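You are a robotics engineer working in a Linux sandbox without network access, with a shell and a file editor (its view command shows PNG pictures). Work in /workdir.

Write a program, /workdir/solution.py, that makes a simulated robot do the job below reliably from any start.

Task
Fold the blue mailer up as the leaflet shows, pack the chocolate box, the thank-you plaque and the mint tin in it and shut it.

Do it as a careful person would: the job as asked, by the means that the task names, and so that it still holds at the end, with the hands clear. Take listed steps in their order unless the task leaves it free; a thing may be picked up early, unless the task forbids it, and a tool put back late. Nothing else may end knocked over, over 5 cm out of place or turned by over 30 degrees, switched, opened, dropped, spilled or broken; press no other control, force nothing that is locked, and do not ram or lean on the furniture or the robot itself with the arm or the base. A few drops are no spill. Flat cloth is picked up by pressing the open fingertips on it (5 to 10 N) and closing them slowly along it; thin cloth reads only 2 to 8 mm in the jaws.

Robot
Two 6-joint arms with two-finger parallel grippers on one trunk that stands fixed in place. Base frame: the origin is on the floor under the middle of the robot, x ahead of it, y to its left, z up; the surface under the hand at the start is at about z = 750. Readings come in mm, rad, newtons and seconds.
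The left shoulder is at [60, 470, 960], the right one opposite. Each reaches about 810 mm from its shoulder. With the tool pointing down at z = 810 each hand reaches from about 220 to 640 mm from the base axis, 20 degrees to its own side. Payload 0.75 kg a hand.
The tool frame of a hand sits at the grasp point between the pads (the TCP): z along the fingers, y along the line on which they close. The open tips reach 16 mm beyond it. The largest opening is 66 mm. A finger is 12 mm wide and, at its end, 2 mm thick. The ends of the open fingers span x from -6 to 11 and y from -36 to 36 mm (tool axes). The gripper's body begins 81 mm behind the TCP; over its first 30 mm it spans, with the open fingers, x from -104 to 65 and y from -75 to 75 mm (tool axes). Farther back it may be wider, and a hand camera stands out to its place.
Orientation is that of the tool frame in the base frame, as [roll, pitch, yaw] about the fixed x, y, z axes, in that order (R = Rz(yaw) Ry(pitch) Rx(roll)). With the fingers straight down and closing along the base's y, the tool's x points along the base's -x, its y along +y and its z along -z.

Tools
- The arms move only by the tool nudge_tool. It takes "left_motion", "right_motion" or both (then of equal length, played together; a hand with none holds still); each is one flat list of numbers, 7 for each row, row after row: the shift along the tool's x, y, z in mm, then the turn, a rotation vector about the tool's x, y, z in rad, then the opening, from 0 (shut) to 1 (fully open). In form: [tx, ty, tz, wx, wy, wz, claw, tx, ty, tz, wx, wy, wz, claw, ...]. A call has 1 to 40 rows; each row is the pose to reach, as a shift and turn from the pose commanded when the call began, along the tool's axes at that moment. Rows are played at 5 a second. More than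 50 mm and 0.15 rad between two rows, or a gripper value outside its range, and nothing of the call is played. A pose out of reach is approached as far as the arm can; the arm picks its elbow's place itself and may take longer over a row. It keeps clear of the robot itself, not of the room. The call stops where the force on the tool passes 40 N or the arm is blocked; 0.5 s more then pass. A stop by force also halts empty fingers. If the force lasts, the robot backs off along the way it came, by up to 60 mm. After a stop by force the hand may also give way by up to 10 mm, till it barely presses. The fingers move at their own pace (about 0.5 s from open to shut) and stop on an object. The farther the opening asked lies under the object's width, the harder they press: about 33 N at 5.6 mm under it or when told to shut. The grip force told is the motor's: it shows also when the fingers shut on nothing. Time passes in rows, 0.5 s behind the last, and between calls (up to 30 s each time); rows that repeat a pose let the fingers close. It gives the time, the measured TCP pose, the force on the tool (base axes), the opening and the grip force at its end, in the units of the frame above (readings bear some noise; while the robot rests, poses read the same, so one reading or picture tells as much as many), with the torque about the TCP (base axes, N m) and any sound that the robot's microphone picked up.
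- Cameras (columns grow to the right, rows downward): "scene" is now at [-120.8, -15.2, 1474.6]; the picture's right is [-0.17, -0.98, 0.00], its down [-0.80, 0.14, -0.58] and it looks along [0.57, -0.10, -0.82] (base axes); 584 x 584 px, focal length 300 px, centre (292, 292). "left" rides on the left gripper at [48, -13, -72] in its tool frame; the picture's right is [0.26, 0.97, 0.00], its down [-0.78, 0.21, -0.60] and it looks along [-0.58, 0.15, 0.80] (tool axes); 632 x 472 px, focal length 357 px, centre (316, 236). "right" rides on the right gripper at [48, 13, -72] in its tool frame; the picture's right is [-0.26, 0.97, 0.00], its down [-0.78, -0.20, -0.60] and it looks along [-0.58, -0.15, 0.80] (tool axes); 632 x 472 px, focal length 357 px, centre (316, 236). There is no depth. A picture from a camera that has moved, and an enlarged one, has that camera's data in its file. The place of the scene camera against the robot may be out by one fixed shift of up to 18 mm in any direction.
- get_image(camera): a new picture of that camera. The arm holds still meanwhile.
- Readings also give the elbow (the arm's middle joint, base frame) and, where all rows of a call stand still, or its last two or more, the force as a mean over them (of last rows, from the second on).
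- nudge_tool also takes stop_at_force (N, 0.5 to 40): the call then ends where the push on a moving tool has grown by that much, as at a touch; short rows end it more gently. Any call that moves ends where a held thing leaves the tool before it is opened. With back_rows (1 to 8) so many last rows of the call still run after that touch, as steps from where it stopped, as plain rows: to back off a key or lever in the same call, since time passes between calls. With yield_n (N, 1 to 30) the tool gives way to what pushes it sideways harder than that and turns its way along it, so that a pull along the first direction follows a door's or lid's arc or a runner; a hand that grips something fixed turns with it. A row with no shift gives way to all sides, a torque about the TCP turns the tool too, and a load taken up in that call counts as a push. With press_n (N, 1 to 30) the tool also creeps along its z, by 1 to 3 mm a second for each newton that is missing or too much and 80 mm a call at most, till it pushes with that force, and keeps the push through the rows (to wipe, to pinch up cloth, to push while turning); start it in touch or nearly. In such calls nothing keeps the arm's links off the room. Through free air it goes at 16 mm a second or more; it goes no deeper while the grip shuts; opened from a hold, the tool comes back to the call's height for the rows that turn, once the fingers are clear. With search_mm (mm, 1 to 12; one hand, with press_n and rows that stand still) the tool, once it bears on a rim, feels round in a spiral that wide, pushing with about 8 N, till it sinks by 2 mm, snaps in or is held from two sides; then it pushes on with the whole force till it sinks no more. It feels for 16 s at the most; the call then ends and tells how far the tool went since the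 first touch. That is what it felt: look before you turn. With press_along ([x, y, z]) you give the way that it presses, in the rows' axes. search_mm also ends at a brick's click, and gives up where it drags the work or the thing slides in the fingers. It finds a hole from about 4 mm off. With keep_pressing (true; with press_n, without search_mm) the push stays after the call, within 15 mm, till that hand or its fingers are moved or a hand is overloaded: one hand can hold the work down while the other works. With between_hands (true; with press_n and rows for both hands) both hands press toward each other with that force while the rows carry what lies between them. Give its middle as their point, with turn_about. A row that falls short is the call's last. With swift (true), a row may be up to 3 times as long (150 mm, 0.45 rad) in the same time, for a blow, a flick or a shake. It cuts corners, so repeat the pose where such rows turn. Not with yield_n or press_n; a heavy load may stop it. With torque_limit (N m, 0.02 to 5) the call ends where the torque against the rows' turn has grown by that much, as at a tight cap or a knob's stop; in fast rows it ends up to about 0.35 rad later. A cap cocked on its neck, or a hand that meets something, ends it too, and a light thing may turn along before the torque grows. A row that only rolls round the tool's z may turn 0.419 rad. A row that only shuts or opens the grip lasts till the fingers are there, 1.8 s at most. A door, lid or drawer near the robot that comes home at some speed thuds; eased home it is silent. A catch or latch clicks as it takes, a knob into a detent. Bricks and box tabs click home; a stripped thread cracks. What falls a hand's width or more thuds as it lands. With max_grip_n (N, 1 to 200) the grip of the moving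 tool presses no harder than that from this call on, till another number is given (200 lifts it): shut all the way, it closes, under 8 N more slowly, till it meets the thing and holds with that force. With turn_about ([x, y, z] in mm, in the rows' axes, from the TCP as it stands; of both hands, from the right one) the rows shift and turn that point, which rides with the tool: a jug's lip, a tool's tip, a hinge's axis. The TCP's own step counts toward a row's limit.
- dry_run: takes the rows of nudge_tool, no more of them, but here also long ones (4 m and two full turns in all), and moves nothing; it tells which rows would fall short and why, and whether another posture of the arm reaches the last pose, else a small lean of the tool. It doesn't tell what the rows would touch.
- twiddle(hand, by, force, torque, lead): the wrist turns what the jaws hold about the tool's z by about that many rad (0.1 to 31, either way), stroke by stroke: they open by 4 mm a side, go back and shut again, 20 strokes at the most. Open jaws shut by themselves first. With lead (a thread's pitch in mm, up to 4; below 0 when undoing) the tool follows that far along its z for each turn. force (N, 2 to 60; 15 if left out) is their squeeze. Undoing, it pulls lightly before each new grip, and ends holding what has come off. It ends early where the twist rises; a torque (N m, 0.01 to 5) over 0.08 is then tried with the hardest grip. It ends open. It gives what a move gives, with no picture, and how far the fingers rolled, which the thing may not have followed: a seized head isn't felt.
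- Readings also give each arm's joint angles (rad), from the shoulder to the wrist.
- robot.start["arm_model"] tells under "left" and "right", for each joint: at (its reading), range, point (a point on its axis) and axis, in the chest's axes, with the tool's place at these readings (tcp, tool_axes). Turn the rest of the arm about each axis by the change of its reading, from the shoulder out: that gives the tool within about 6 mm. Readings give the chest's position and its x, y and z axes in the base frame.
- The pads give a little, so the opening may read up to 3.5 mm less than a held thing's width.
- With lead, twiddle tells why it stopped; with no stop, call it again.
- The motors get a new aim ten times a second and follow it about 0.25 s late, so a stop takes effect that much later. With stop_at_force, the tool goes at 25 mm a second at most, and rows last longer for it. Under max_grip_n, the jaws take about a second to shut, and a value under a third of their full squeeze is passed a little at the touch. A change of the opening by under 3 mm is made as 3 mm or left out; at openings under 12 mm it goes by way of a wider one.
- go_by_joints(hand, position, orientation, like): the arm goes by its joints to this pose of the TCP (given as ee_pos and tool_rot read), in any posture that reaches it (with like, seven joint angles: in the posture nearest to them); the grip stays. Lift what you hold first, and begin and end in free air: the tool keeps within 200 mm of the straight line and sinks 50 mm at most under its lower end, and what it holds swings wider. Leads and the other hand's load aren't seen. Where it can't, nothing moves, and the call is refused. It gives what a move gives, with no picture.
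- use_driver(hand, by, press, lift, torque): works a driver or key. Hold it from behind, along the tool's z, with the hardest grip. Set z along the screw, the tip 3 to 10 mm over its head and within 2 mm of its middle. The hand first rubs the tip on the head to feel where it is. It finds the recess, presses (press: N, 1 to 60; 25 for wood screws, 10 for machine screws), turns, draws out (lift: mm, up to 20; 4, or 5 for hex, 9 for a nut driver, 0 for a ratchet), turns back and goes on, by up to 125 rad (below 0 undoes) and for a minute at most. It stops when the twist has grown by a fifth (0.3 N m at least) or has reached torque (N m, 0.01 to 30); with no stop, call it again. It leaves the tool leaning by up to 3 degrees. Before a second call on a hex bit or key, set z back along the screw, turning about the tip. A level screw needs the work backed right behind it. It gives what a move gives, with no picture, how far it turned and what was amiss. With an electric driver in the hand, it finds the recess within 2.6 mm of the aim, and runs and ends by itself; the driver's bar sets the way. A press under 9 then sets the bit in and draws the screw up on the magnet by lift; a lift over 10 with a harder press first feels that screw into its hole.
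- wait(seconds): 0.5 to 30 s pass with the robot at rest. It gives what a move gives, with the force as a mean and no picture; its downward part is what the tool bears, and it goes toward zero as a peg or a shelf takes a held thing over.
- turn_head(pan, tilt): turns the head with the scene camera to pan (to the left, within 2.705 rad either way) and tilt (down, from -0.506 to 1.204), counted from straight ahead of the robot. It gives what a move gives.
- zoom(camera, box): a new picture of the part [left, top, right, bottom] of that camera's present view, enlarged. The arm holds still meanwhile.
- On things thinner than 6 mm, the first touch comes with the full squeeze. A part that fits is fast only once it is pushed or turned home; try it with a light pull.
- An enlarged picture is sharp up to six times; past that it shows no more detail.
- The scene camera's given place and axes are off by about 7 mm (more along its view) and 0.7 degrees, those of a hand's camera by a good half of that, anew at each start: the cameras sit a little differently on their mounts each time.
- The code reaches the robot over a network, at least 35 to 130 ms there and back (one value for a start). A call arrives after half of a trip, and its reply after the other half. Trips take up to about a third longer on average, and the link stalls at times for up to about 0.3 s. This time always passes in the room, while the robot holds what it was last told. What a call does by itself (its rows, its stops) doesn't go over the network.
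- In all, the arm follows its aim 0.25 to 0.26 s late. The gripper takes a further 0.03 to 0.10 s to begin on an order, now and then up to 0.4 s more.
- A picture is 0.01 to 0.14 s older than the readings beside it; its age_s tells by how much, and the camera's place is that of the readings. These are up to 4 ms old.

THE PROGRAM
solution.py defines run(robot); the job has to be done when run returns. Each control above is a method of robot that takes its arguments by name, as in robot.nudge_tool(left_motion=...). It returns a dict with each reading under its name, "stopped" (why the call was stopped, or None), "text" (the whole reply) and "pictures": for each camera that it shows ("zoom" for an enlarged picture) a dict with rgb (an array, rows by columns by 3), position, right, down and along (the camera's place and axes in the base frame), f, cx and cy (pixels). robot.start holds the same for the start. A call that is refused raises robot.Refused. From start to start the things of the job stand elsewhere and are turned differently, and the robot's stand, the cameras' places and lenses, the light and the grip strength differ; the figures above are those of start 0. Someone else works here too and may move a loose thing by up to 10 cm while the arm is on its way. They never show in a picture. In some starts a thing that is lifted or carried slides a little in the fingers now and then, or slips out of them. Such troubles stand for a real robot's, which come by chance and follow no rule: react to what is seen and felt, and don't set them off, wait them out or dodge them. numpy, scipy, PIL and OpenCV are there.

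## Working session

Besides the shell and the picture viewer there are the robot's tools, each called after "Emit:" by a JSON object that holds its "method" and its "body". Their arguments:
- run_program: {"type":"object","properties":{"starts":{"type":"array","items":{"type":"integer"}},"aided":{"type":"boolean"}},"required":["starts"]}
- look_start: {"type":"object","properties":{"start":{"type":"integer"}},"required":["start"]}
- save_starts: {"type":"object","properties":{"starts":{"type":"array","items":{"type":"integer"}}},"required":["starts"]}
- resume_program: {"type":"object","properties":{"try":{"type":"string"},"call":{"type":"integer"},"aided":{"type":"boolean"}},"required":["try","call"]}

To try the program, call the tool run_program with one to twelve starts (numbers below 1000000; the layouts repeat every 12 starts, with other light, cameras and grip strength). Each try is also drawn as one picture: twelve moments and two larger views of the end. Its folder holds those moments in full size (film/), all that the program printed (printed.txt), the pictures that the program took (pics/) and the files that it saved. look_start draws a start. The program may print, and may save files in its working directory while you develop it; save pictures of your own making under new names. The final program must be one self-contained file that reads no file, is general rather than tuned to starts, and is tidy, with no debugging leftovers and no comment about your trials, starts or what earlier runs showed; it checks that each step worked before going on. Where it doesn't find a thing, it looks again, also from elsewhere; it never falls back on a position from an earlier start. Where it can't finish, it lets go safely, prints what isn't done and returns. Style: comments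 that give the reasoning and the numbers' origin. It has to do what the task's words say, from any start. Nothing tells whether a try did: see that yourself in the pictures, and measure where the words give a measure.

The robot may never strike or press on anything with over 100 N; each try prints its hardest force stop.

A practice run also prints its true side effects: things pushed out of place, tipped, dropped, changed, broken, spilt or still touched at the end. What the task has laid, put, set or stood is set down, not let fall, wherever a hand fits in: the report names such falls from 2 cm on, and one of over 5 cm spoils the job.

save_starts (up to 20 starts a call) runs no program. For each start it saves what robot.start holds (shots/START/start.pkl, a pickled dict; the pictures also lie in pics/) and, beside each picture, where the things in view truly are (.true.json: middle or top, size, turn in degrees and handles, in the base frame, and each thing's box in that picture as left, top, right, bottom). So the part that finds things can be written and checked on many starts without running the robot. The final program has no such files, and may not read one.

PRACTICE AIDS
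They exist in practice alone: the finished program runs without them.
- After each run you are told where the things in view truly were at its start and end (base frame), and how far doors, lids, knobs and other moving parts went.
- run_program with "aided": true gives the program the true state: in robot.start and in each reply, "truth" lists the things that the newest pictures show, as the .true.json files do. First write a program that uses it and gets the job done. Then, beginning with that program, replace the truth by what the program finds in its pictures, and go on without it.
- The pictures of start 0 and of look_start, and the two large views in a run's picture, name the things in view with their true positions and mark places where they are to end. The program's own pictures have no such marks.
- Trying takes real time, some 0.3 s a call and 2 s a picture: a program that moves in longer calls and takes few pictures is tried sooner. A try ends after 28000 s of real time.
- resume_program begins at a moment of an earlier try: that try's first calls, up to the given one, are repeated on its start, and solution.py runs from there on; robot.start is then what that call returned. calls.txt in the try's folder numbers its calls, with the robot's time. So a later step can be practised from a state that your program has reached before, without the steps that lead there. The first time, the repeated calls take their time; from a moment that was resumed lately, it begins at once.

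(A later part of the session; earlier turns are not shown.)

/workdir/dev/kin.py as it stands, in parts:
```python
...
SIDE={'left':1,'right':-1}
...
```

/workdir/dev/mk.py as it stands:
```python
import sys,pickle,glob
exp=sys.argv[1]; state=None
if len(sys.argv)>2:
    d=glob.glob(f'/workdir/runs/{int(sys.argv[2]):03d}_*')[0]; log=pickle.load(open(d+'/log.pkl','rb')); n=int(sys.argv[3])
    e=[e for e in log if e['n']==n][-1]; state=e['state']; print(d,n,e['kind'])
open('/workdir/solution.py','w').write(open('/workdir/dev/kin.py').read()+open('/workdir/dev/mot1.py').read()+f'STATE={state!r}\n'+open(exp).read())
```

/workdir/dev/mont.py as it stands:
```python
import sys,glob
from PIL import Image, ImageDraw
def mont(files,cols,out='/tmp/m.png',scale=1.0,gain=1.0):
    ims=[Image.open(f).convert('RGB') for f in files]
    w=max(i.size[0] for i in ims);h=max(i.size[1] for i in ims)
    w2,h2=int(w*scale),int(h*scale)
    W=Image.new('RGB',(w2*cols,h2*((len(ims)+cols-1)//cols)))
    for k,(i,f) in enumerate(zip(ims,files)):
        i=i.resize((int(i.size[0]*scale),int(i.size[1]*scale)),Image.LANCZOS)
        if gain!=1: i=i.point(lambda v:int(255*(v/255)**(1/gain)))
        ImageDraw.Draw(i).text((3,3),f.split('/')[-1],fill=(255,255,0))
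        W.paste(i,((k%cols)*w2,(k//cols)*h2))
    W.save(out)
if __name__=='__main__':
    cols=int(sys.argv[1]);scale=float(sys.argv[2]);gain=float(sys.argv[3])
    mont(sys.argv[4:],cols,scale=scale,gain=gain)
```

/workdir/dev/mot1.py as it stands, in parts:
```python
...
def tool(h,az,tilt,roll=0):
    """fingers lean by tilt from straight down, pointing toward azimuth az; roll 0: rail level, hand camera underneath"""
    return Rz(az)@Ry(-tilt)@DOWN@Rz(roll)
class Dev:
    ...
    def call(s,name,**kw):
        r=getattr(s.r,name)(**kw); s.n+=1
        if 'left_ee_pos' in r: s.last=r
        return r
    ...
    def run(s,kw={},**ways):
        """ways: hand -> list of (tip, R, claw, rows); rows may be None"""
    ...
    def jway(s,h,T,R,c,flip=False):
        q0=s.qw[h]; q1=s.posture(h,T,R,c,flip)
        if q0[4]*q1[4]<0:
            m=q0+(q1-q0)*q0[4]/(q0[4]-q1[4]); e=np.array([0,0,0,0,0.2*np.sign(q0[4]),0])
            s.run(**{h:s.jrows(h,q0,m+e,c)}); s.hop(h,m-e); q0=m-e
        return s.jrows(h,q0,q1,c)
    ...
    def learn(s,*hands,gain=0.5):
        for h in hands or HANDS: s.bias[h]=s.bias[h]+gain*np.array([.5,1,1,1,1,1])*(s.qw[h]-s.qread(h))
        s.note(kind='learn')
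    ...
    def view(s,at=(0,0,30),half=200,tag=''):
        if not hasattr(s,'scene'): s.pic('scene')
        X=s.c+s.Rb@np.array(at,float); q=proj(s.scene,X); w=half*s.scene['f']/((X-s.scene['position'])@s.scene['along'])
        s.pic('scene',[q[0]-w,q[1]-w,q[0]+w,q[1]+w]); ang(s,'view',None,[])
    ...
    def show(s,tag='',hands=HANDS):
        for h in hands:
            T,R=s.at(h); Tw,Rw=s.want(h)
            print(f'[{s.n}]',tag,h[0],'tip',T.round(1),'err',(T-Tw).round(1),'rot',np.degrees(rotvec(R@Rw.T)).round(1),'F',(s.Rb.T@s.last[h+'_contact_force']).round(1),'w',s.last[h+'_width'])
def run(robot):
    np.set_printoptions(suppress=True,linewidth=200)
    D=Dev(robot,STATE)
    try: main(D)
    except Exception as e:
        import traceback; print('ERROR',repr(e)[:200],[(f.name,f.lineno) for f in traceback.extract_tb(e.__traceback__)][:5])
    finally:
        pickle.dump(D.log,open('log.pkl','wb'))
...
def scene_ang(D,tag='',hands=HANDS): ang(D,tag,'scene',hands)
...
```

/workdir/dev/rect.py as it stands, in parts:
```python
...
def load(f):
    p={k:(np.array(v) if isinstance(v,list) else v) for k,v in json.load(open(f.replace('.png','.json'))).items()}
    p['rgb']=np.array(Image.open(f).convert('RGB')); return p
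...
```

Emit:
{"method": "resume_program", "body": {"try": "055_start2", "call": 320, "aided": true}}

```text
start 2: the program ran to its end; ended at 574 s after 17 calls; force stops 0; side effects: gift box left roll is still touched; picture: runs/056_start2/film.png
truly, at the start (base frame, mm): blue mailer middle [346.0, -65.0, 751.0], turned -74.0 degrees; chocolate box middle [434.0, 375.0, 758.0], turned -63.0 degrees; blue mailer inside top [350.0, -64.0, 753.0], turned -74.0 degrees; thank-you plaque middle [287.0, -351.0, 758.0], turned -83.0 degrees; mint tin middle [449.0, -361.0, 758.0], turned -79.0 degrees; blue mailer left outer wall middle [309.0, 66.0, 751.0], turned to -0.0 degrees (shut 90.0, open 0.0); blue mailer left back ear middle [402.0, 76.0, 751.0], turned to 0.0 degrees (shut 90.0, open 0.0); blue mailer right inner wall middle [405.0, -274.0, 751.0], turned to 0.0 degrees (shut 90.0, open 0.0); blue mailer left wall top middle [297.0, 105.0, 751.0], turned to 0.0 degrees (shut 90.0, open 0.0); blue mailer back wall middle [436.0, -39.0, 751.0], turned to -0.0 degrees (shut 90.0, open 0.0); blue mailer right wall top middle [394.0, -235.0, 751.0], turned to 0.0 degrees (shut 90.0, open 0.0); blue mailer left inner wall middle [286.0, 144.0, 751.0], turned to 0.0 degrees (shut 90.0, open 0.0); blue mailer left front ear middle [224.0, 25.0, 751.0], turned to -0.0 degrees (shut 90.0, open 0.0); blue mailer left lid wing middle [493.0, 96.0, 751.0], turned to 0.0 degrees (shut 90.0, open 0.0); blue mailer front wall middle [256.0, -91.0, 751.0], turned to -0.0 degrees (shut 90.0, open 0.0); blue mailer right outer wall middle [383.0, -196.0, 751.0], turned to -0.0 degrees (shut 90.0, open 0.0)
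truly, at the end (base frame, mm): blue mailer middle [385.0, 86.0, 770.0], turned -82.0 degrees; blue mailer left wall top middle [374.0, 165.0, 862.0], turned to 77.4 degrees (shut 90.0, open 0.0); blue mailer left lid wing middle [371.0, 160.0, 843.0], turned to 89.3 degrees (shut 90.0, open 0.0); blue mailer left outer wall middle [372.0, 175.0, 825.0], turned to 89.7 degrees (shut 90.0, open 0.0); blue mailer tuck flap middle [334.0, 67.0, 831.0], turned to 99.6 degrees (shut 90.0, open 0.0); blue mailer lid middle [389.0, 71.0, 854.0], turned to 78.2 degrees (shut 90.0, open 0.0); blue mailer front wall middle [330.0, 71.0, 806.0], turned to 89.4 degrees (shut 90.0, open 0.0); blue mailer back wall middle [441.0, 87.0, 807.0], turned to 90.8 degrees (shut 90.0, open 0.0); blue mailer right lid wing middle [395.0, -7.0, 811.0], turned to 95.9 degrees (shut 90.0, open 0.0); blue mailer right wall top middle [400.0, -20.0, 826.0], turned to 93.3 degrees (shut 90.0, open 0.0); blue mailer right inner wall middle [398.0, -10.0, 790.0], turned to 86.2 degrees (shut 90.0, open 0.0); blue mailer right front ear middle [368.0, -17.0, 788.0], turned to 89.5 degrees (shut 90.0, open 0.0); blue mailer right outer wall middle [399.0, -17.0, 789.0], turned to 89.7 degrees (shut 90.0, open 0.0); mailer leaflet middle [661.0, 385.0, 883.0], turned -82.0 degrees
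truly, parts that move: blue mailer left outer wall turns from 90 (shut) to 0 (open) degrees: -0 at the start, -0 to 90.4 on the way, 89.7 at the end; blue mailer left back ear turns from 90 (shut) to 0 (open) degrees: 0 at the start, 0 to 0 on the way, 0 at the end; blue mailer right inner wall turns from 90 (shut) to 0 (open) degrees: 0 at the start, 0 to 86.2 on the way, 86.2 at the end; blue mailer left wall top turns from 90 (shut) to 0 (open) degrees: 0 at the start, 0 to 94.1 on the way, 77.4 at the end; blue mailer back wall turns from 90 (shut) to 0 (open) degrees: -0 at the start, -0 to 90.9 on the way, 90.8 at the end; blue mailer right wall top turns from 90 (shut) to 0 (open) degrees: 0 at the start, 0 to 93.9 on the way, 93.3 at the end; blue mailer left inner wall turns from 90 (shut) to 0 (open) degrees: 0 at the start, 0 to 101.9 on the way, 101.9 at the end; blue mailer left front ear turns from 90 (shut) to 0 (open) degrees: -0 at the start, -0 to 90.9 on the way, 89.5 at the end
322  fw=89 lfe=91 liw=88 lwing=89 low=90 lwt=92 lid=72 rfe=90 riw=86 rwing=96 row=90 rwt=93 tf=104 ([397.0, -17.0, 751.0], 7.0, 0) [ 13.1 -16.7  96. ]
325 down lfe=90 liw=101 lwt=79 lid=79 tf=99 ([386.0, 84.0, 768.0], 8.0, 10) [ -2.3 -20.3  64.8]
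[325]  r tip [ -2.3 -20.3  64.8] err [ -4.3  -8.3 -16.7] rot [-2.3  0.9  0.3] F [-1.7 -0.8  2.8] w 66.0
327 off  ([386.0, 84.0, 768.0], 8.0, 10) [  2.4 -12.  112.4]
329 off  ([386.0, 84.0, 768.0], 8.0, 10) [  2.6 -11.  114.1]
331 press lwt=78 ([385.0, 85.0, 768.0], 8.0, 10) [-38.8 -24.1  55.2]
[331]  r tip [-38.8 -24.1  55.2] err [ -8.8 -12.1 -26.3] rot [-4.1 -0.4  2. ] F [-1.  -1.   1.9] w 0.0
334 off bw=91 ([385.0, 85.0, 769.0], 8.0, 10)
336 view lwt=77 lid=78 tf=100 ([385.0, 86.0, 770.0], 8.0, 11)
337 off  ([385.0, 86.0, 770.0], 8.0, 11)
```

```bash
cd /workdir; ls runs/056_start2/pics; python3 dev/mont.py 3 0.7 1.3 runs/056_start2/film/0[0-4]* $(ls runs/056_start2/pics/*zoom.png | tail -1)
```

```text
385_zoom.json
385_zoom.png
388_scene.json
388_scene.png
391_scene.json
391_scene.png
393_scene.json
393_scene.png
395_scene.json
395_scene.png
397_scene.json
397_scene.png
400_scene.json
400_scene.png
403_zoom.json
403_zoom.png
404_scene.json
404_scene.png
```

View /tmp/m.png

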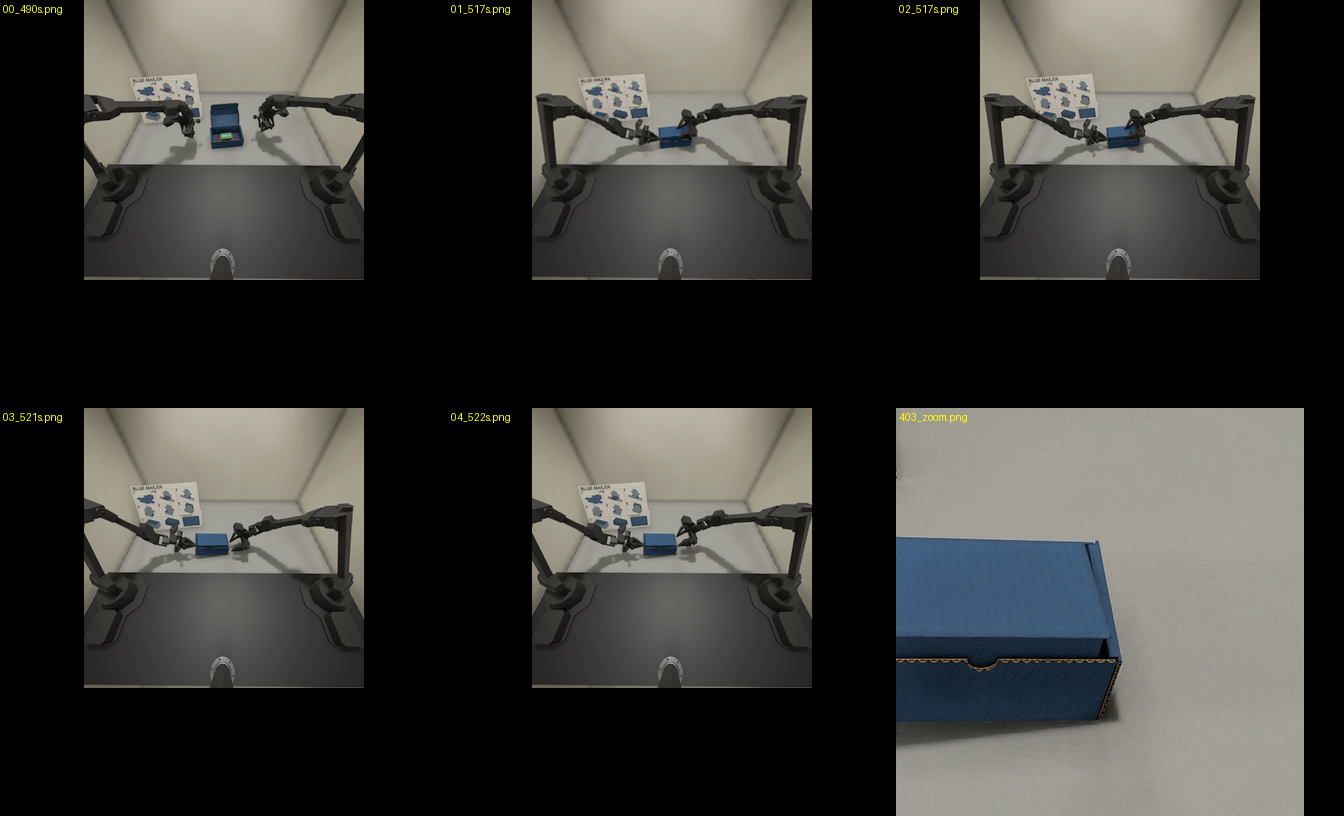

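```bash
cd /workdir; cat >> dev/mot1.py <<'E'
def shut(D,h='right',d=36,V=-5):
    s=SIDE[h]; D.bias[h]*=0
    RT=lambda e:tool(h,-s*np.interp(e,[70,120],[90,60]),50); R=RT(0); D.fing[h]=-s
    def P(e,th,w,n=3,out=0,F=0):
        R=RT(e); e,a=np.radians([e,th-e]); K=np.array([57.5-107*np.cos(e),V,76.3+107*np.sin(e)]); nn=np.array([-np.sin(a),0,np.cos(a)])
        return (K+d*np.array([-np.cos(a),0,-np.sin(a)])+(1.4+out)*nn+[0,0,3.8],R,w/66,n,-F*nn)
    T=P(130,60,0,out=35)[0]
    D.run(**{h:D.jway(h,[T[0],s*170,T[2]],RT(130),0)+[P(130,60,0,None,35)]}); D.learn(h); scene_ang(D,'behind',[h])
    for way in ([P(128,62,0,F=1),P(114,66,0,F=2),P(100,68,20,F=2)],[P(88,70,40,F=2),P(75,72,60,F=2)],[P(65,76,60,F=2),P(58,84,60,F=2.5)],[P(52,98,60,F=3)],[P(47,110,58,F=3.5)],[P(40,111,60,F=3.5)],[P(32,109,66,F=3.5)]):
        D.run(**{h:way}); scene_ang(D,'',[h])
    D.fing[h]=s; A=lambda u,z,F,c=1,n=3:([u,V,z+3.8],R,c,n,[0,0,-F])
    D.run(**{h:[A(18,96,3),A(8,89,3)]}); scene_ang(D,'',[h])
    D.run(**{h:[A(4,83,4),A(2,77.7,5)]}); scene_ang(D,'down',[h]); D.show('',[h])
    D.run(**{h:[A(2,110,0)]}); scene_ang(D,'off',[h]); D.call('wait',seconds=3); scene_ang(D,'off',[h])
    D.run(**{h:[A(-30,110,0,0),A(-30,90,0,0),A(-30,77.7,7,0,4)]}); scene_ang(D,'press',[h]); D.show('',[h]); D.call('wait',seconds=10)
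    D.run(**{h:[A(-30,90,0,0),A(-30,130,0,0),([0,s*200,140],R,0)]}); scene_ang(D,'off',[]); D.call('wait',seconds=30); D.view([0,0,70],150); scene_ang(D,'off',[])
E
cat > /tmp/e.py <<'E'
def main(D):
    shut(D)
E
python3 dev/mk.py /tmp/e.py 52 301; python3 dev/dry.py 52 301
```

```text
/workdir/runs/052_start2 301 pic
dry ok 13 calls 102 rows
```

Emit:
{"method": "resume_program", "body": {"try": "052_start2", "call": 301, "aided": true}}

```text
start 2: the program ran to its end; ended at 564 s after 32 calls; force stops 0; side effects: none; picture: runs/057_start2/film.png
truly, at the start (base frame, mm): blue mailer middle [346.0, -65.0, 751.0], turned -74.0 degrees; chocolate box middle [434.0, 375.0, 758.0], turned -63.0 degrees; blue mailer inside top [350.0, -64.0, 753.0], turned -74.0 degrees; thank-you plaque middle [287.0, -351.0, 758.0], turned -83.0 degrees; mint tin middle [449.0, -361.0, 758.0], turned -79.0 degrees; blue mailer left outer wall middle [309.0, 66.0, 751.0], turned to -0.0 degrees (shut 90.0, open 0.0); blue mailer left back ear middle [402.0, 76.0, 751.0], turned to 0.0 degrees (shut 90.0, open 0.0); blue mailer right inner wall middle [405.0, -274.0, 751.0], turned to 0.0 degrees (shut 90.0, open 0.0); blue mailer left wall top middle [297.0, 105.0, 751.0], turned to 0.0 degrees (shut 90.0, open 0.0); blue mailer back wall middle [436.0, -39.0, 751.0], turned to -0.0 degrees (shut 90.0, open 0.0); blue mailer right wall top middle [394.0, -235.0, 751.0], turned to 0.0 degrees (shut 90.0, open 0.0); blue mailer left inner wall middle [286.0, 144.0, 751.0], turned to 0.0 degrees (shut 90.0, open 0.0); blue mailer left front ear middle [224.0, 25.0, 751.0], turned to -0.0 degrees (shut 90.0, open 0.0); blue mailer left lid wing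 middle [493.0, 96.0, 751.0], turned to 0.0 degrees (shut 90.0, open 0.0); blue mailer front wall middle [256.0, -91.0, 751.0], turned to -0.0 degrees (shut 90.0, open 0.0); blue mailer right outer wall middle [383.0, -196.0, 751.0], turned to -0.0 degrees (shut 90.0, open 0.0)
truly, at the end (base frame, mm): blue mailer middle [429.0, -11.0, 751.0], turned -78.0 degrees; blue mailer left wall top middle [410.0, 83.0, 827.0], turned to 88.8 degrees (shut 90.0, open 0.0); blue mailer left lid wing middle [406.0, 74.0, 835.0], turned to 89.2 degrees (shut 90.0, open 0.0); blue mailer left front ear middle [380.0, 76.0, 787.0], turned to 89.5 degrees (shut 90.0, open 0.0); blue mailer right wall top middle [449.0, -104.0, 826.0], turned to 93.6 degrees (shut 90.0, open 0.0); blue mailer left outer wall middle [409.0, 86.0, 789.0], turned to 89.6 degrees (shut 90.0, open 0.0); blue mailer right lid wing middle [442.0, -94.0, 836.0], turned to 95.9 degrees (shut 90.0, open 0.0); blue mailer left inner wall middle [410.0, 79.0, 790.0], turned to 90.7 degrees (shut 90.0, open 0.0); blue mailer right front ear middle [419.0, -110.0, 787.0], turned to 89.5 degrees (shut 90.0, open 0.0); blue mailer right outer wall middle [450.0, -107.0, 789.0], turned to 89.7 degrees (shut 90.0, open 0.0); blue mailer tuck flap middle [366.0, -24.0, 875.0], turned to 62.0 degrees (shut 90.0, open 0.0); blue mailer lid middle [440.0, -8.0, 859.0], turned to 53.5 degrees (shut 90.0, open 0.0); blue mailer front wall middle [374.0, -22.0, 789.0], turned to 90.8 degrees (shut 90.0, open 0.0); blue mailer back wall middle [484.0, 1.0, 789.0], turned to 90.8 degrees (shut 90.0, open 0.0); mailer leaflet middle [661.0, 385.0, 883.0], turned -82.0 degrees
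truly, parts that move: blue mailer left outer wall turns from 90 (shut) to 0 (open) degrees: -0 at the start, -0 to 89.6 on the way, 89.6 at the end; blue mailer left back ear turns from 90 (shut) to 0 (open) degrees: 0 at the start, 0 to 0 on the way, 0 at the end; blue mailer right inner wall turns from 90 (shut) to 0 (open) degrees: 0 at the start, 0 to 85.9 on the way, 85.9 at the end; blue mailer left wall top turns from 90 (shut) to 0 (open) degrees: 0 at the start, 0 to 88.9 on the way, 88.8 at the end; blue mailer back wall turns from 90 (shut) to 0 (open) degrees: -0 at the start, -0 to 91 on the way, 90.8 at the end; blue mailer right wall top turns from 90 (shut) to 0 (open) degrees: 0 at the start, 0 to 93.9 on the way, 93.6 at the end; blue mailer left inner wall turns from 90 (shut) to 0 (open) degrees: 0 at the start, 0 to 90.7 on the way, 90.7 at the end; blue mailer left front ear turns from 90 (shut) to 0 (open) degrees: -0 at the start, -0 to 89.5 on the way, 89.5 at the end
303 behind bw=89 fw=89 lfe=90 liw=91 lwing=89 low=90 lwt=89 lid=-34 rwing=96 rwt=94 tf=62 ([395.0, -15.0, 751.0], 7.0, 0) [146.7  -4.5 201.5]
305  bw=91 lid=-3 riw=86 tf=70 ([395.0, -16.0, 751.0], 7.0, 0) [ 42.   -4.7 200.4]
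307  lid=23 ([395.0, -16.0, 751.0], 7.0, 0) [ -7.2  -6.3 181.1]
309  lid=44 row=90 tf=83 ([398.0, -15.0, 751.0], 8.0, 0) [-31.6  -8.1 149.5]
311  lid=53 rfe=90 tf=82 ([412.0, -15.0, 751.0], 9.0, 0) [-28.7  -9.8 133.3]
313  lid=57 tf=80 ([422.0, -12.0, 751.0], 12.0, 0) [-24.4 -11.2 122.4]
315  fw=90 lid=61 ([423.0, -12.0, 751.0], 12.0, 0) [-27.6 -11.5 113.8]
317  lid=65 ([424.0, -12.0, 751.0], 12.0, 0) [-30.1 -11.6 103.5]
319  lid=84 tf=61 ([424.0, -12.0, 751.0], 12.0, 0) [ 7.2 -8.1 88.8]
321 down fw=91 lid=87 tf=48 ([424.0, -12.0, 751.0], 12.0, 0) [ 6.2 -5.9 84.5]
[321]  r tip [ 6.2 -5.9 84.5] err [ 4.2 -0.9  3. ] rot [-0.2 -1.8  0.8] F [ 3.6  2.2 12.7] w 66.0
323 off lid=67 tf=49 ([424.0, -12.0, 751.0], 12.0, 0) [  2.9  -5.8 115.1]
325 off lid=66 ([424.0, -12.0, 751.0], 12.0, 0) [  3.2  -4.7 116.8]
327 press lid=86 tf=61 ([425.0, -12.0, 751.0], 12.0, 0) [-37.   -9.2  69.5]
[327]  r tip [-37.   -9.2  69.5] err [ -7.   -4.2 -12. ] rot [-2.3 -0.6  1.9] F [-2.6 -1.2  9.4] w 0.0
330 off lid=54 tf=62 ([429.0, -11.0, 751.0], 12.0, 0)
332 view  ([429.0, -11.0, 751.0], 12.0, 0)
333 off  ([429.0, -11.0, 751.0], 12.0, 0)
```

```bash
cd /workdir; cat >> dev/mot1.py <<'E'
def shut(D,h='right',o='left',d=36,V=50):
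    s=SIDE[h]; so=-s; D.bias[h]*=0; D.bias[o]*=0; D.fing[o]=0
    RT=lambda e:tool(h,-s*np.interp(e,[70,120],[90,50]),50); R=RT(0); D.fing[h]=-s
    def P(e,th,w,n=3,out=0,F=0):
        R=RT(e); e,a=np.radians([e,th-e]); K=np.array([57.5-107*np.cos(e),so*V,76.3+107*np.sin(e)]); nn=np.array([-np.sin(a),0,np.cos(a)])
        return (K+d*np.array([-np.cos(a),0,-np.sin(a)])+(1.4+out)*nn+[0,0,3.8],R,w/66,n,-F*nn)
    RB=tool(o,-114*so,67); B=lambda u,v,F=0,n=None,z=30:([u,so*v,z],RB,0,n,[-F,0,0])
    T=P(130,60,0,out=35)[0]
    D.run(**{o:D.jway(o,*B(80,170,z=60)[:3],flip=True)})
    D.run(**{h:D.jway(h,[T[0],s*170,T[2]],RT(130),0)+[P(130,60,0,None,35)]}); D.learn(h); scene_ang(D,'behind',[h])
    D.run(**{h:[P(128,62,0,F=1),P(114,66,0,F=2),P(100,68,20,F=2),P(88,70,40,F=2),P(78,72,60,F=2)]}); scene_ang(D,'',[h])
    D.run(**{o:[B(80,130),B(72,30)]}); D.learn(o,gain=0.8); D.run(**{o:[B(60,30,0,3)]}); scene_ang(D,'backstop',[o]); D.show('',[o])
    for way,F in (([P(65,76,60,F=2),P(58,84,60,F=2.5)],1.5),([P(52,98,60,F=3)],2.5),([P(47,112,56,F=3.5)],3),([P(40,114,58,F=3.5)],3),([P(32,113,63,F=3.5)],2)):
        D.run(**{h:way,o:[B(60,30,F,3)]}); scene_ang(D,'')
    D.fing[h]=s; A=lambda u,z,F,c=1,n=3:([u,so*V,z+3.8],R,c,n,[0,0,-F])
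    D.run(**{h:[A(18,96,3),A(8,89,3)],o:[B(60,30,0,3)]}); scene_ang(D,'',[h])
    D.run(**{h:[A(4,83,4),A(2,77.7,5)]}); scene_ang(D,'down',[h]); D.show('',[h])
    D.run(**{h:[A(2,110,0)],o:[B(75,35),B(85,170),B(85,190,z=90)]}); scene_ang(D,'off',[h]); D.call('wait',seconds=3); scene_ang(D,'off',[h])
    V=0
    D.run(**{h:[A(-30,110,0,0),A(-30,90,0,0),A(-30,77.7,7,0,4)]}); scene_ang(D,'press',[h]); D.show('',[h]); D.call('wait',seconds=10)
    D.run(**{h:[A(-30,90,0,0),A(-30,130,0,0),([0,s*200,140],R,0)]}); scene_ang(D,'off',[]); D.call('wait',seconds=30); D.view([0,0,70],150); scene_ang(D,'off',[])
E
python3 dev/mk.py /tmp/e.py 52 301; python3 dev/dry.py 52 301
```

```text
/workdir/runs/052_start2 301 pic
dry ok 16 calls 148 rows
```

Emit:
{"method": "resume_program", "body": {"try": "052_start2", "call": 301, "aided": true}}

```text
start 2: the program ran to its end; ended at 576 s after 36 calls; force stops 0; side effects: none; picture: runs/058_start2/film.png
truly, at the start (base frame, mm): blue mailer middle [346.0, -65.0, 751.0], turned -74.0 degrees; chocolate box middle [434.0, 375.0, 758.0], turned -63.0 degrees; blue mailer inside top [350.0, -64.0, 753.0], turned -74.0 degrees; thank-you plaque middle [287.0, -351.0, 758.0], turned -83.0 degrees; mint tin middle [449.0, -361.0, 758.0], turned -79.0 degrees; blue mailer left outer wall middle [309.0, 66.0, 751.0], turned to -0.0 degrees (shut 90.0, open 0.0); blue mailer left back ear middle [402.0, 76.0, 751.0], turned to 0.0 degrees (shut 90.0, open 0.0); blue mailer right inner wall middle [405.0, -274.0, 751.0], turned to 0.0 degrees (shut 90.0, open 0.0); blue mailer left wall top middle [297.0, 105.0, 751.0], turned to 0.0 degrees (shut 90.0, open 0.0); blue mailer back wall middle [436.0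, -39.0, 751.0], turned to -0.0 degrees (shut 90.0, open 0.0); blue mailer right wall top middle [394.0, -235.0, 751.0], turned to 0.0 degrees (shut 90.0, open 0.0); blue mailer left inner wall middle [286.0, 144.0, 751.0], turned to 0.0 degrees (shut 90.0, open 0.0); blue mailer left front ear middle [224.0, 25.0, 751.0], turned to -0.0 degrees (shut 90.0, open 0.0); blue mailer left lid wing middle [493.0, 96.0, 751.0], turned to 0.0 degrees (shut 90.0, open 0.0); blue mailer front wall middle [256.0, -91.0, 751.0], turned to -0.0 degrees (shut 90.0, open 0.0); blue mailer right outer wall middle [383.0, -196.0, 751.0], turned to -0.0 degrees (shut 90.0, open 0.0)
truly, at the end (base frame, mm): blue mailer middle [383.0, 46.0, 751.0], turned -66.0 degrees; blue mailer left wall top middle [345.0, 133.0, 827.0], turned to 88.6 degrees (shut 90.0, open 0.0); blue mailer left lid wing middle [350.0, 127.0, 796.0], turned to 89.2 degrees (shut 90.0, open 0.0); blue mailer back wall middle [434.0, 69.0, 789.0], turned to 91.0 degrees (shut 90.0, open 0.0); blue mailer left outer wall middle [343.0, 137.0, 789.0], turned to 89.6 degrees (shut 90.0, open 0.0); blue mailer left inner wall middle [346.0, 130.0, 790.0], turned to 90.8 degrees (shut 90.0, open 0.0); blue mailer lid middle [383.0, 47.0, 824.0], turned to 91.4 degrees (shut 90.0, open 0.0); blue mailer left front ear middle [316.0, 121.0, 788.0], turned to 89.5 degrees (shut 90.0, open 0.0); blue mailer right wall top middle [422.0, -41.0, 826.0], turned to 92.9 degrees (shut 90.0, open 0.0); blue mailer right front ear middle [393.0, -53.0, 788.0], turned to 89.5 degrees (shut 90.0, open 0.0); blue mailer right outer wall middle [423.0, -44.0, 789.0], turned to 89.7 degrees (shut 90.0, open 0.0); blue mailer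 right inner wall middle [420.0, -37.0, 789.0], turned to 86.5 degrees (shut 90.0, open 0.0); blue mailer tuck flap middle [334.0, 25.0, 788.0], turned to 88.2 degrees (shut 90.0, open 0.0); blue mailer right lid wing middle [419.0, -30.0, 796.0], turned to 95.9 degrees (shut 90.0, open 0.0); blue mailer front wall middle [331.0, 23.0, 789.0], turned to 89.3 degrees (shut 90.0, open 0.0); mailer leaflet middle [661.0, 385.0, 883.0], turned -82.0 degrees
truly, parts that move: blue mailer left outer wall turns from 90 (shut) to 0 (open) degrees: -0 at the start, -0 to 89.6 on the way, 89.6 at the end; blue mailer left back ear turns from 90 (shut) to 0 (open) degrees: 0 at the start, 0 to 0 on the way, 0 at the end; blue mailer right inner wall turns from 90 (shut) to 0 (open) degrees: 0 at the start, 0 to 86.5 on the way, 86.5 at the end; blue mailer left wall top turns from 90 (shut) to 0 (open) degrees: 0 at the start, 0 to 88.9 on the way, 88.6 at the end; blue mailer back wall turns from 90 (shut) to 0 (open) degrees: -0 at the start, -0 to 91 on the way, 91 at the end; blue mailer right wall top turns from 90 (shut) to 0 (open) degrees: 0 at the start, 0 to 93.9 on the way, 92.9 at the end; blue mailer left inner wall turns from 90 (shut) to 0 (open) degrees: 0 at the start, 0 to 90.8 on the way, 90.8 at the end; blue mailer left front ear turns from 90 (shut) to 0 (open) degrees: -0 at the start, -0 to 89.5 on the way, 89.5 at the end
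303 hop left 1.2 [-0.1  0.4  0.4 -0.6  0.5  0.4]
306 behind bw=89 fw=89 lfe=90 liw=91 lwing=89 low=90 lwt=89 lid=-36 rwing=96 rwt=94 tf=67 ([381.0, 36.0, 751.0], 27.0, 0) [149.3  47.4 201. ]
308  bw=91 lid=18 riw=86 tf=79 ([380.0, 37.0, 751.0], 28.0, 0) [ -2.   49.7 183.5]
311 backstop rfe=90 row=90 tf=78 ([380.0, 37.0, 751.0], 28.0, 0) [63.  32.6 28.3]
[311]  l tip [63.  32.6 28.3] err [ 3.   2.6 -1.7] rot [0.1 0.2 0.6] F [11.7 -6.4 -7.5] w 0.0
313  lid=37 tf=107 ([379.0, 37.0, 751.0], 27.0, 0) [62.4 33.2 28.4] [-29.9  45.8 151.5]
315  bw=90 fw=90 lid=46 tf=114 ([380.0, 40.0, 752.0], 26.0, 0) [62.6 34.6 29. ] [-34.7  47.2 136.2]
317  bw=89 lid=56 rwt=93 ([383.0, 43.0, 754.0], 27.0, 3) [68.7 39.6 30. ] [-33.2  48.9 125.3]
319  lid=65 ([384.0, 45.0, 755.0], 28.0, 4) [71.3 42.4 29.8] [-36.3  48.9 113.5]
321  lid=71 ([385.0, 46.0, 755.0], 28.0, 3) [72.4 43.  30.4] [-39.5  48.5  99.8]
323  bw=91 fw=89 lid=77 tf=100 ([383.0, 47.0, 751.0], 24.0, 0) [ 9.9 45.6 92. ]
325 down lid=91 ([383.0, 46.0, 751.0], 24.0, 0) [ 1.3 48.8 79.3]
[325]  r tip [ 1.3 48.8 79.3] err [-0.7 -1.2 -2.2] rot [-0.8 -1.4  0.6] F [ 1.6  0.2 11.4] w 64.8
327 off  ([383.0, 46.0, 751.0], 24.0, 0) [  0.5  49.5 109.9]
329 off  ([383.0, 46.0, 751.0], 24.0, 0) [  1.   49.7 111.8]
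331 press  ([383.0, 46.0, 751.0], 24.0, 0) [-31.7  -4.7  77.6]
[331]  r tip [-31.7  -4.7  77.6] err [-1.7 -4.7 -3.9] rot [-1.3 -1.   0.7] F [-4.3 -1.9 15.6] w 0.0
334 off  ([383.0, 46.0, 751.0], 24.0, 0)
336 view tf=88 ([383.0, 46.0, 751.0], 24.0, 0)
337 off  ([383.0, 46.0, 751.0], 24.0, 0)
```

```bash
cd /workdir; cat dev/vis0.py; echo -----; cat dev/lib.py; echo -----; sed -n '/def main/,$p' runs/005_start2/solution.py | head -50; ls /tmp/*.py | head -80 | tr '\n' ' '
```

```text
from scipy import ndimage as ndi
from scipy.optimize import least_squares
HALF=[(-130.5,11),(-130.5,94.9),(-128.5,94.9),(-127,121),(-113.5,146.5),(-63,146.5),(-59.3,143),None,
 (-57.5,146.5),(-57.5,173.3),(-53.5,173.3),(-50.7,251.5),None,(-17,251.5),(17,251.5),None,(50.7,251.5),(53.5,173.3),(57.5,173.3),(57.5,146.5),None,
 (59.3,143),(63,146.5),(113.5,146.5),(127,121),(128.5,100),None,(134,100),(137.5,111),(146,124),(160,138),(178.5,152),(209.5,152),(231.5,87.2),(238.5,87.2),(238.5,82),(284,82),(295,79),(304,70.5),(307,59),(307,0)]
def outline(half=HALF,step=4):
    P=[];N=[];I=[]
    for s in (1,-1):
        pts=[(-130.5,11)]+list(half)
        for k,(a,b) in enumerate(zip(half,half[1:])):
            if a is None or b is None: continue
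            a=np.array(a,float);b=np.array(b,float);L=np.linalg.norm(b-a)
            if L<6: continue
            t=(b-a)/L; n=np.array([-t[1],t[0]])
            for f in np.linspace(2,L-2,max(1,int(L/step))):
                P.append((a+t*f)*[1,s]);N.append(n*[1,s]);I.append(k)
    return np.array(P),np.array(N),np.array(I)
def blueness(rgb):
    f=cv2.GaussianBlur(rgb.astype(np.float32),(0,0),0.7)
    return (f[...,2]-f[...,0])/(f[...,2]+f[...,0]+12), f
def sample(im,q): return ndi.map_coordinates(im,[q[...,1]-0.5,q[...,0]-0.5],order=1,mode='nearest')
def cam_of(p): return p['position'].copy(),np.c_[p['right'],p['down'],p['along']]
def with_cam(p,C,R):
    q=dict(p); q.update(position=C,right=R[:,0],down=R[:,1],along=R[:,2]); return q
def edge_search(p,B,F,X,Xn,reach):
    """blue inside, table outside"""
    q=proj(p,X); n=proj(p,X+Xn*0.5)-q
    t=proj(p,X+np.cross(Xn,[0,0,1.])*0.5)-q; t/=np.linalg.norm(t,axis=1)[:,None]
    n=n-t*(n*t).sum(1)[:,None]; n/=np.linalg.norm(n,axis=1)[:,None]
    s=np.arange(-reach-3,reach+3.01,0.5); Q=q[:,None]+n[:,None]*s[None,:,None]
    b=sample(B,Q); r=sample(F[...,0],Q)
    score=b[:,:-12]-b[:,12:]; 
    g=r[:,7:-5]-r[:,5:-7]
    ok=(score>0.17)&(b[:,12:]<0.12)&(r[:,12:]>r[:,:-12]*1.3)&(r[:,12:]>30)
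    val=np.where(ok,g/(r[:,12:]+5),0)*(1-0.3*np.abs(s[6:-6])/reach); k=val.argmax(1); i=np.arange(len(k))
    kk=np.clip(k,1,g.shape[1]-2); a,b_,c=g[i,kk-1],g[i,kk],g[i,kk+1]
    sub=np.clip(0.5*(a-c)/np.where(np.abs(a-2*b_+c)<1e-6,1,a-2*b_+c),-1,1)
    d=s[6:-6][kk]+0.5*sub
    H,W=B.shape; e=q+n*d[:,None]
    good=(val[i,k]>0.05)&(e[:,0]>4)&(e[:,0]<W-4)&(e[:,1]>4)&(e[:,1]<H-4)&((X-p['position'])@p['along']>20)
    return e,n,good
def fit_cam(p,c,Rb,top=752.6,half=HALF,reaches=(40,25,12,6,3,3)):
    B,F=blueness(p['rgb']); P,N,I=outline(half)
    X=np.c_[P,P[:,0]*0]@Rb.T+[c[0],c[1],top]; Xn=np.c_[N,N[:,0]*0]@Rb.T
    C,R=cam_of(p)
    for reach in reaches:
        pp=with_cam(p,C,R); Y=X.copy(); Y[((C-X)*Xn).sum(1)>0,2]=750.
        e,n,g=edge_search(pp,B,F,Y,Xn,reach)
        def res(x):
            r=((proj(with_cam(p,C+x[:3],rotmat(x[3:]*0.01)@R),Y[g])-e[g])*n[g]).sum(1)
            return np.r_[r,x[:3]*(0.3 if reach>15 else 0.001)]
        s=least_squares(res,np.zeros(6),loss='cauchy',f_scale=max(0.5,reach/5))
        C=C+s.x[:3]; R=rotmat(s.x[3:]*0.01)@R
    return C,R,dict(res=s.fun[:-3],I=I[g],P=P[g],N=N[g],Y=Y,e=e[g],cov=np.linalg.inv(s.jac.T@s.jac)*0.1,n=n[g],Yg=Y[g],Xn=Xn[g])
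-----
for f in ('kin','mot0','vis0'): exec(open(f'/workdir/dev/{f}.py').read())
from PIL import Image
np.set_printoptions(suppress=True,linewidth=200)
-----
/tmp/c.py /tmp/e.py /tmp/s1.py /tmp/s2.py /tmp/s3.py /tmp/t.py /tmp/t2.py /tmp/t3.py /tmp/t4.py 
```

```bash
cd /workdir; python3 dev/mont.py 4 0.6 1.0 $(for i in 0 1 2 3 4 5 6 7 8 9 10 11; do echo shots/$i/pics/000_scene.png; done)
```

```text
(no output)
```

View /tmp/m.png

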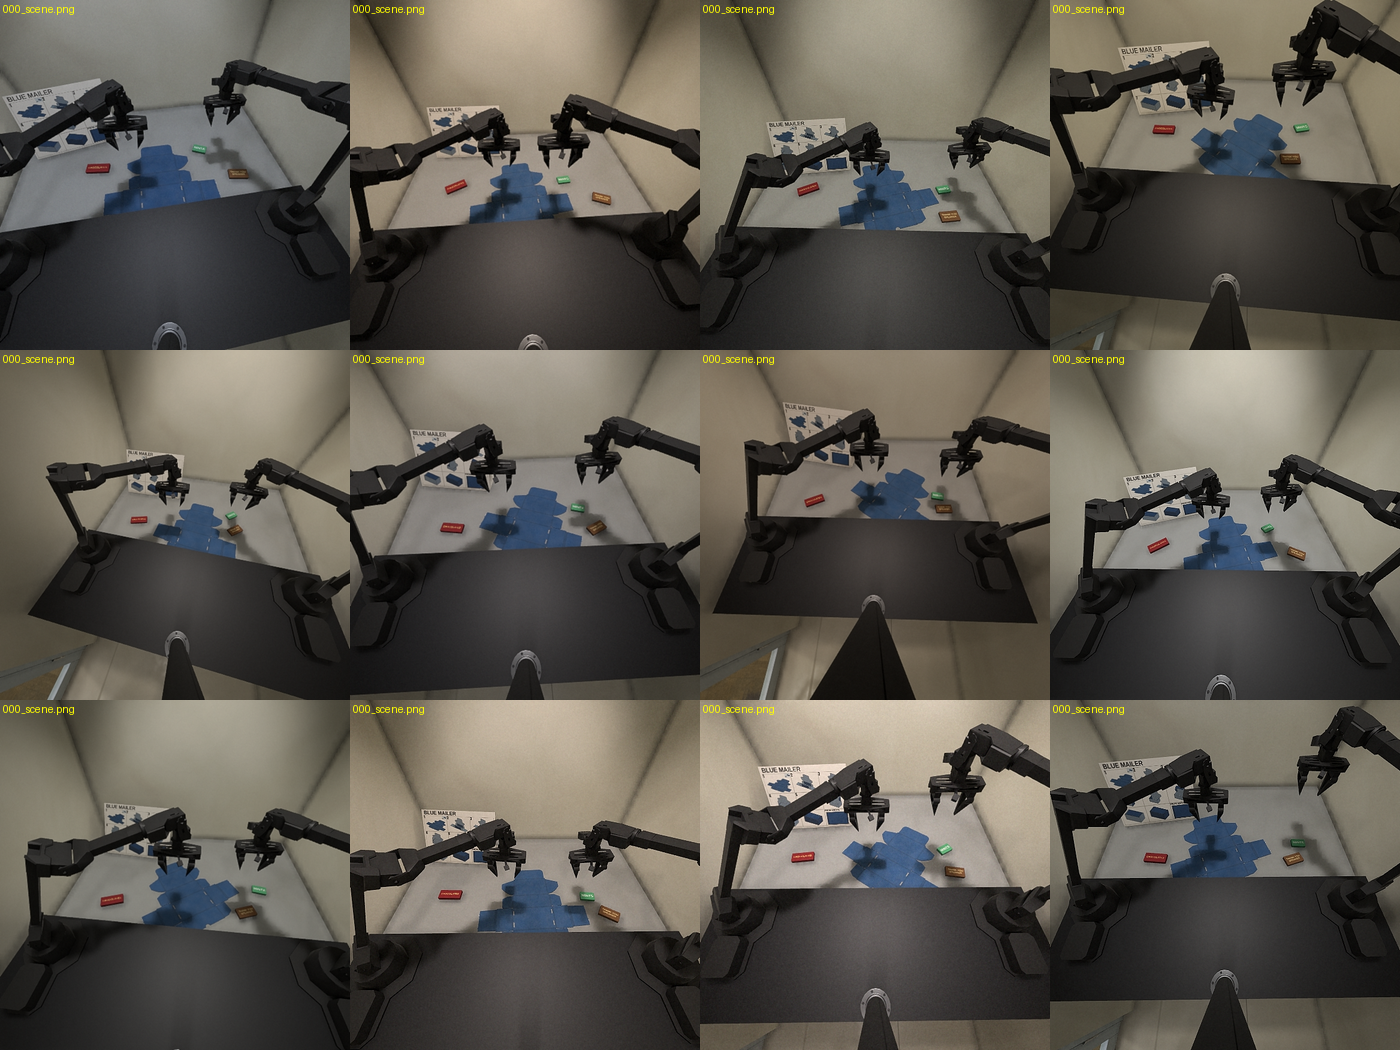

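```bash
cd /workdir; python3 - <<'E'
import pickle,json,numpy as np
np.set_printoptions(suppress=True,linewidth=200)
for i in range(12):
    s=pickle.load(open(f'shots/{i}/start.pkl','rb')); p=s['pictures']['scene']; l=s['pictures']['left']; r=s['pictures']['right']
    T=json.load(open(f'shots/{i}/pics/000_scene.true.json')); T=T if isinstance(T,list) else T.get('things',T)
    g={t['name']:t for t in T}
    f=lambda n:(np.round(g[n]['centre'][:2]).astype(int).tolist(),int(g[n]['yaw']+90)) if n in g else None
    print(i,np.round(p['position']),round(p['f']),p['rgb'].shape[:2],np.round(s['head pan, tilt'],2),round(l['f']),l['rgb'].shape[:2],round(r['f']),f('blue mailer'),f('chocolate box'),f('thank-you plaque'),f('mint tin'),f('mailer leaflet'))
print(s['pictures']['left'].keys())
E
tail -32 runs/005_start2/solution.py; cat /tmp/s3.py | head -60
```

```text
0 [-121.  -15. 1475.] 300 (584, 584) [-0.18  0.96] 357 (472, 632) 357 ([266, -38], -1) ([468, 252], -7) ([321, -409], -10) ([508, -266], -26) None
1 [-112.   -7. 1484.] 268 (584, 584) [-0.07  0.86] 357 (472, 632) 357 ([282, 7], 5) ([434, 357], 27) ([306, -408], -22) ([441, -239], 5) None
2 [-110.    2. 1486.] 281 (584, 584) [0.02 0.83] 357 (472, 632) 357 ([346, -65], 16) ([434, 375], 27) ([287, -351], 7) ([449, -361], 11) None
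3 [-132.    6. 1463.] 289 (584, 584) [0.08 1.1 ] 357 (472, 632) 357 ([313, -18], -33) ([460, 370], 1) ([322, -264], 3) ([516, -340], 14) None
4 [-122.   18. 1474.] 219 (584, 584) [0.21 0.96] 357 (472, 632) 357 ([285, -3], -6) ([355, 380], 16) ([409, -255], 37) ([530, -236], 38) None
5 [-122.   -3. 1472.] 284 (584, 584) [-0.04  0.98] 357 (472, 632) 357 ([310, -41], -20) ([347, 346], -8) ([312, -378], 27) ([443, -311], -15) None
6 [-134.    2. 1461.] 238 (584, 584) [0.03 1.12] 357 (472, 632) 357 ([312, -76], -34) ([328, 365], 26) ([291, -387], 1) ([378, -366], -10) None
7 [-112.    1. 1484.] 252 (584, 584) [0.01 0.85] 357 (472, 632) 357 ([290, -39], 13) ([355, 376], 35) ([313, -401], -27) ([492, -272], 29) None
8 [-111.    8. 1485.] 282 (584, 584) [0.09 0.84] 357 (472, 632) 357 ([343, -31], 33) ([323, 376], 18) ([319, -282], 19) ([459, -374], -10) None
9 [-110.   -2. 1486.] 286 (584, 584) [-0.02  0.83] 357 (472, 632) 357 ([285, -40], 3) ([416, 382], -1) ([298, -398], -31) ([398, -318], -6) None
10 [-128.   -1. 1467.] 278 (584, 584) [-0.02  1.05] 357 (472, 632) 357 ([316, -68], -35) ([389, 362], 6) ([295, -390], -9) ([435, -371], 30) None
11 [-131.   -1. 1464.] 276 (584, 584) [-0.01  1.09] 357 (472, 632) 357 ([323, 10], 18) ([328, 343], -5) ([315, -350], 18) ([415, -395], -3) None
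dict_keys(['position', 'right', 'down', 'along', 'f', 'cx', 'cy', 'age_s', 'rgb'])
        r=s.r.get_image(camera=cam) if box is None else s.r.zoom(camera=cam,box=[float(b) for b in box])
        p=r['pictures'][cam if box is None else 'zoom']
        s.log.append(dict(kind='pic',cam=cam,pic=p,truth=r.get('truth'),cmd=dict(s.cmd),r={k:v for k,v in s.last.items() if k not in('text','pictures')}))
        return p
    def show(s,h,tag=''):
        p,R=s.cmd[h]
        print(tag,h,'cmd',p.round(1),'err',(np.array(s.last[h+'_ee_pos'])-p).round(1),'rot',np.degrees(rotvec(rpy(s.last[h+'_tool_rot'])@R.T)).round(1),'F',s.last[h+'_contact_force'])
def run(robot):
    A = Arms(robot)
    T={t['name']:t for t in robot.start['truth']}; b=T['blue mailer']; c=np.array(b['centre'],float); Rb=Rz(b['yaw']+90)
    park={h:([280,450*SIDE[h],1020],DOWN,1) for h in HANDS}
    A.go(**park)
    rng=np.random.default_rng(1)
    for h in HANDS:
        cam=robot.start['pictures'][h]; Rt=rpy(robot.start[h+'_tool_rot']); cp=Rt.T@(cam['position']-robot.start[h+'_ee_pos']); ca=Rt.T@cam['along']
        n=0
        while n<26:
            P=np.array([rng.uniform(220,520),SIDE[h]*rng.uniform(-80,260),rng.uniform(830,960)])
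            d=unit([rng.normal(0,0.45),-SIDE[h]*rng.normal(0.4,0.5),-1])
            tgt=c+Rb@[rng.uniform(0,130),rng.uniform(-60,60),0]
            R=aim(d,P-tgt)
            C=P+R@cp
            if unit(tgt-C)@(R@ca)<np.cos(0.3): continue
            if (R@ca)[2]>-0.55: continue
            q=ik(h,P,R)
            if not within(q,0.15) or q[4]<0.4 or q[2]<0.45 or abs(q[3])>1.5: continue
            path=A.jline(h,q,1)
            if min(p[0][2] for p in path)<815 or min(p[0][0] for p in path)<215 or max(p[0][0] for p in path)>540: continue
            if (P-R[:,2]*100)[0]<220: continue
            A.play({h:path+[path[-1]]*2}); A.pic(h); n+=1
        A.play({h:A.jline(h,ik(h,*park[h][:2]),1)})
    pickle.dump(A.log,open('log.pkl','wb'))
exec(open('/workdir/dev/col.py').read())
import itertools
P=panels(dict(bw=88,lid=-31,fw=88),only=('lid','lwing'))
for tilt,z,v,az in itertools.product((62,67,72),(26,31,36),(70,),(-90,-80)):
    R=tool('left',az,tilt); out=[]
    for n,vv,c in ((24,v+12,.7),(12,v,.4),(3,v,.1)):
        G,_=gripper('left',[56.5-n,vv,z],R,c,-1); out+=dist(G,P,25)[:1]
    print(tilt,z,v,az,fmt(sorted(out)[:1]),'cam z',G['cam'][:,2].min().round(),qof('left',[53,v,z],R,.1,-1,flip=True).round(2))
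```

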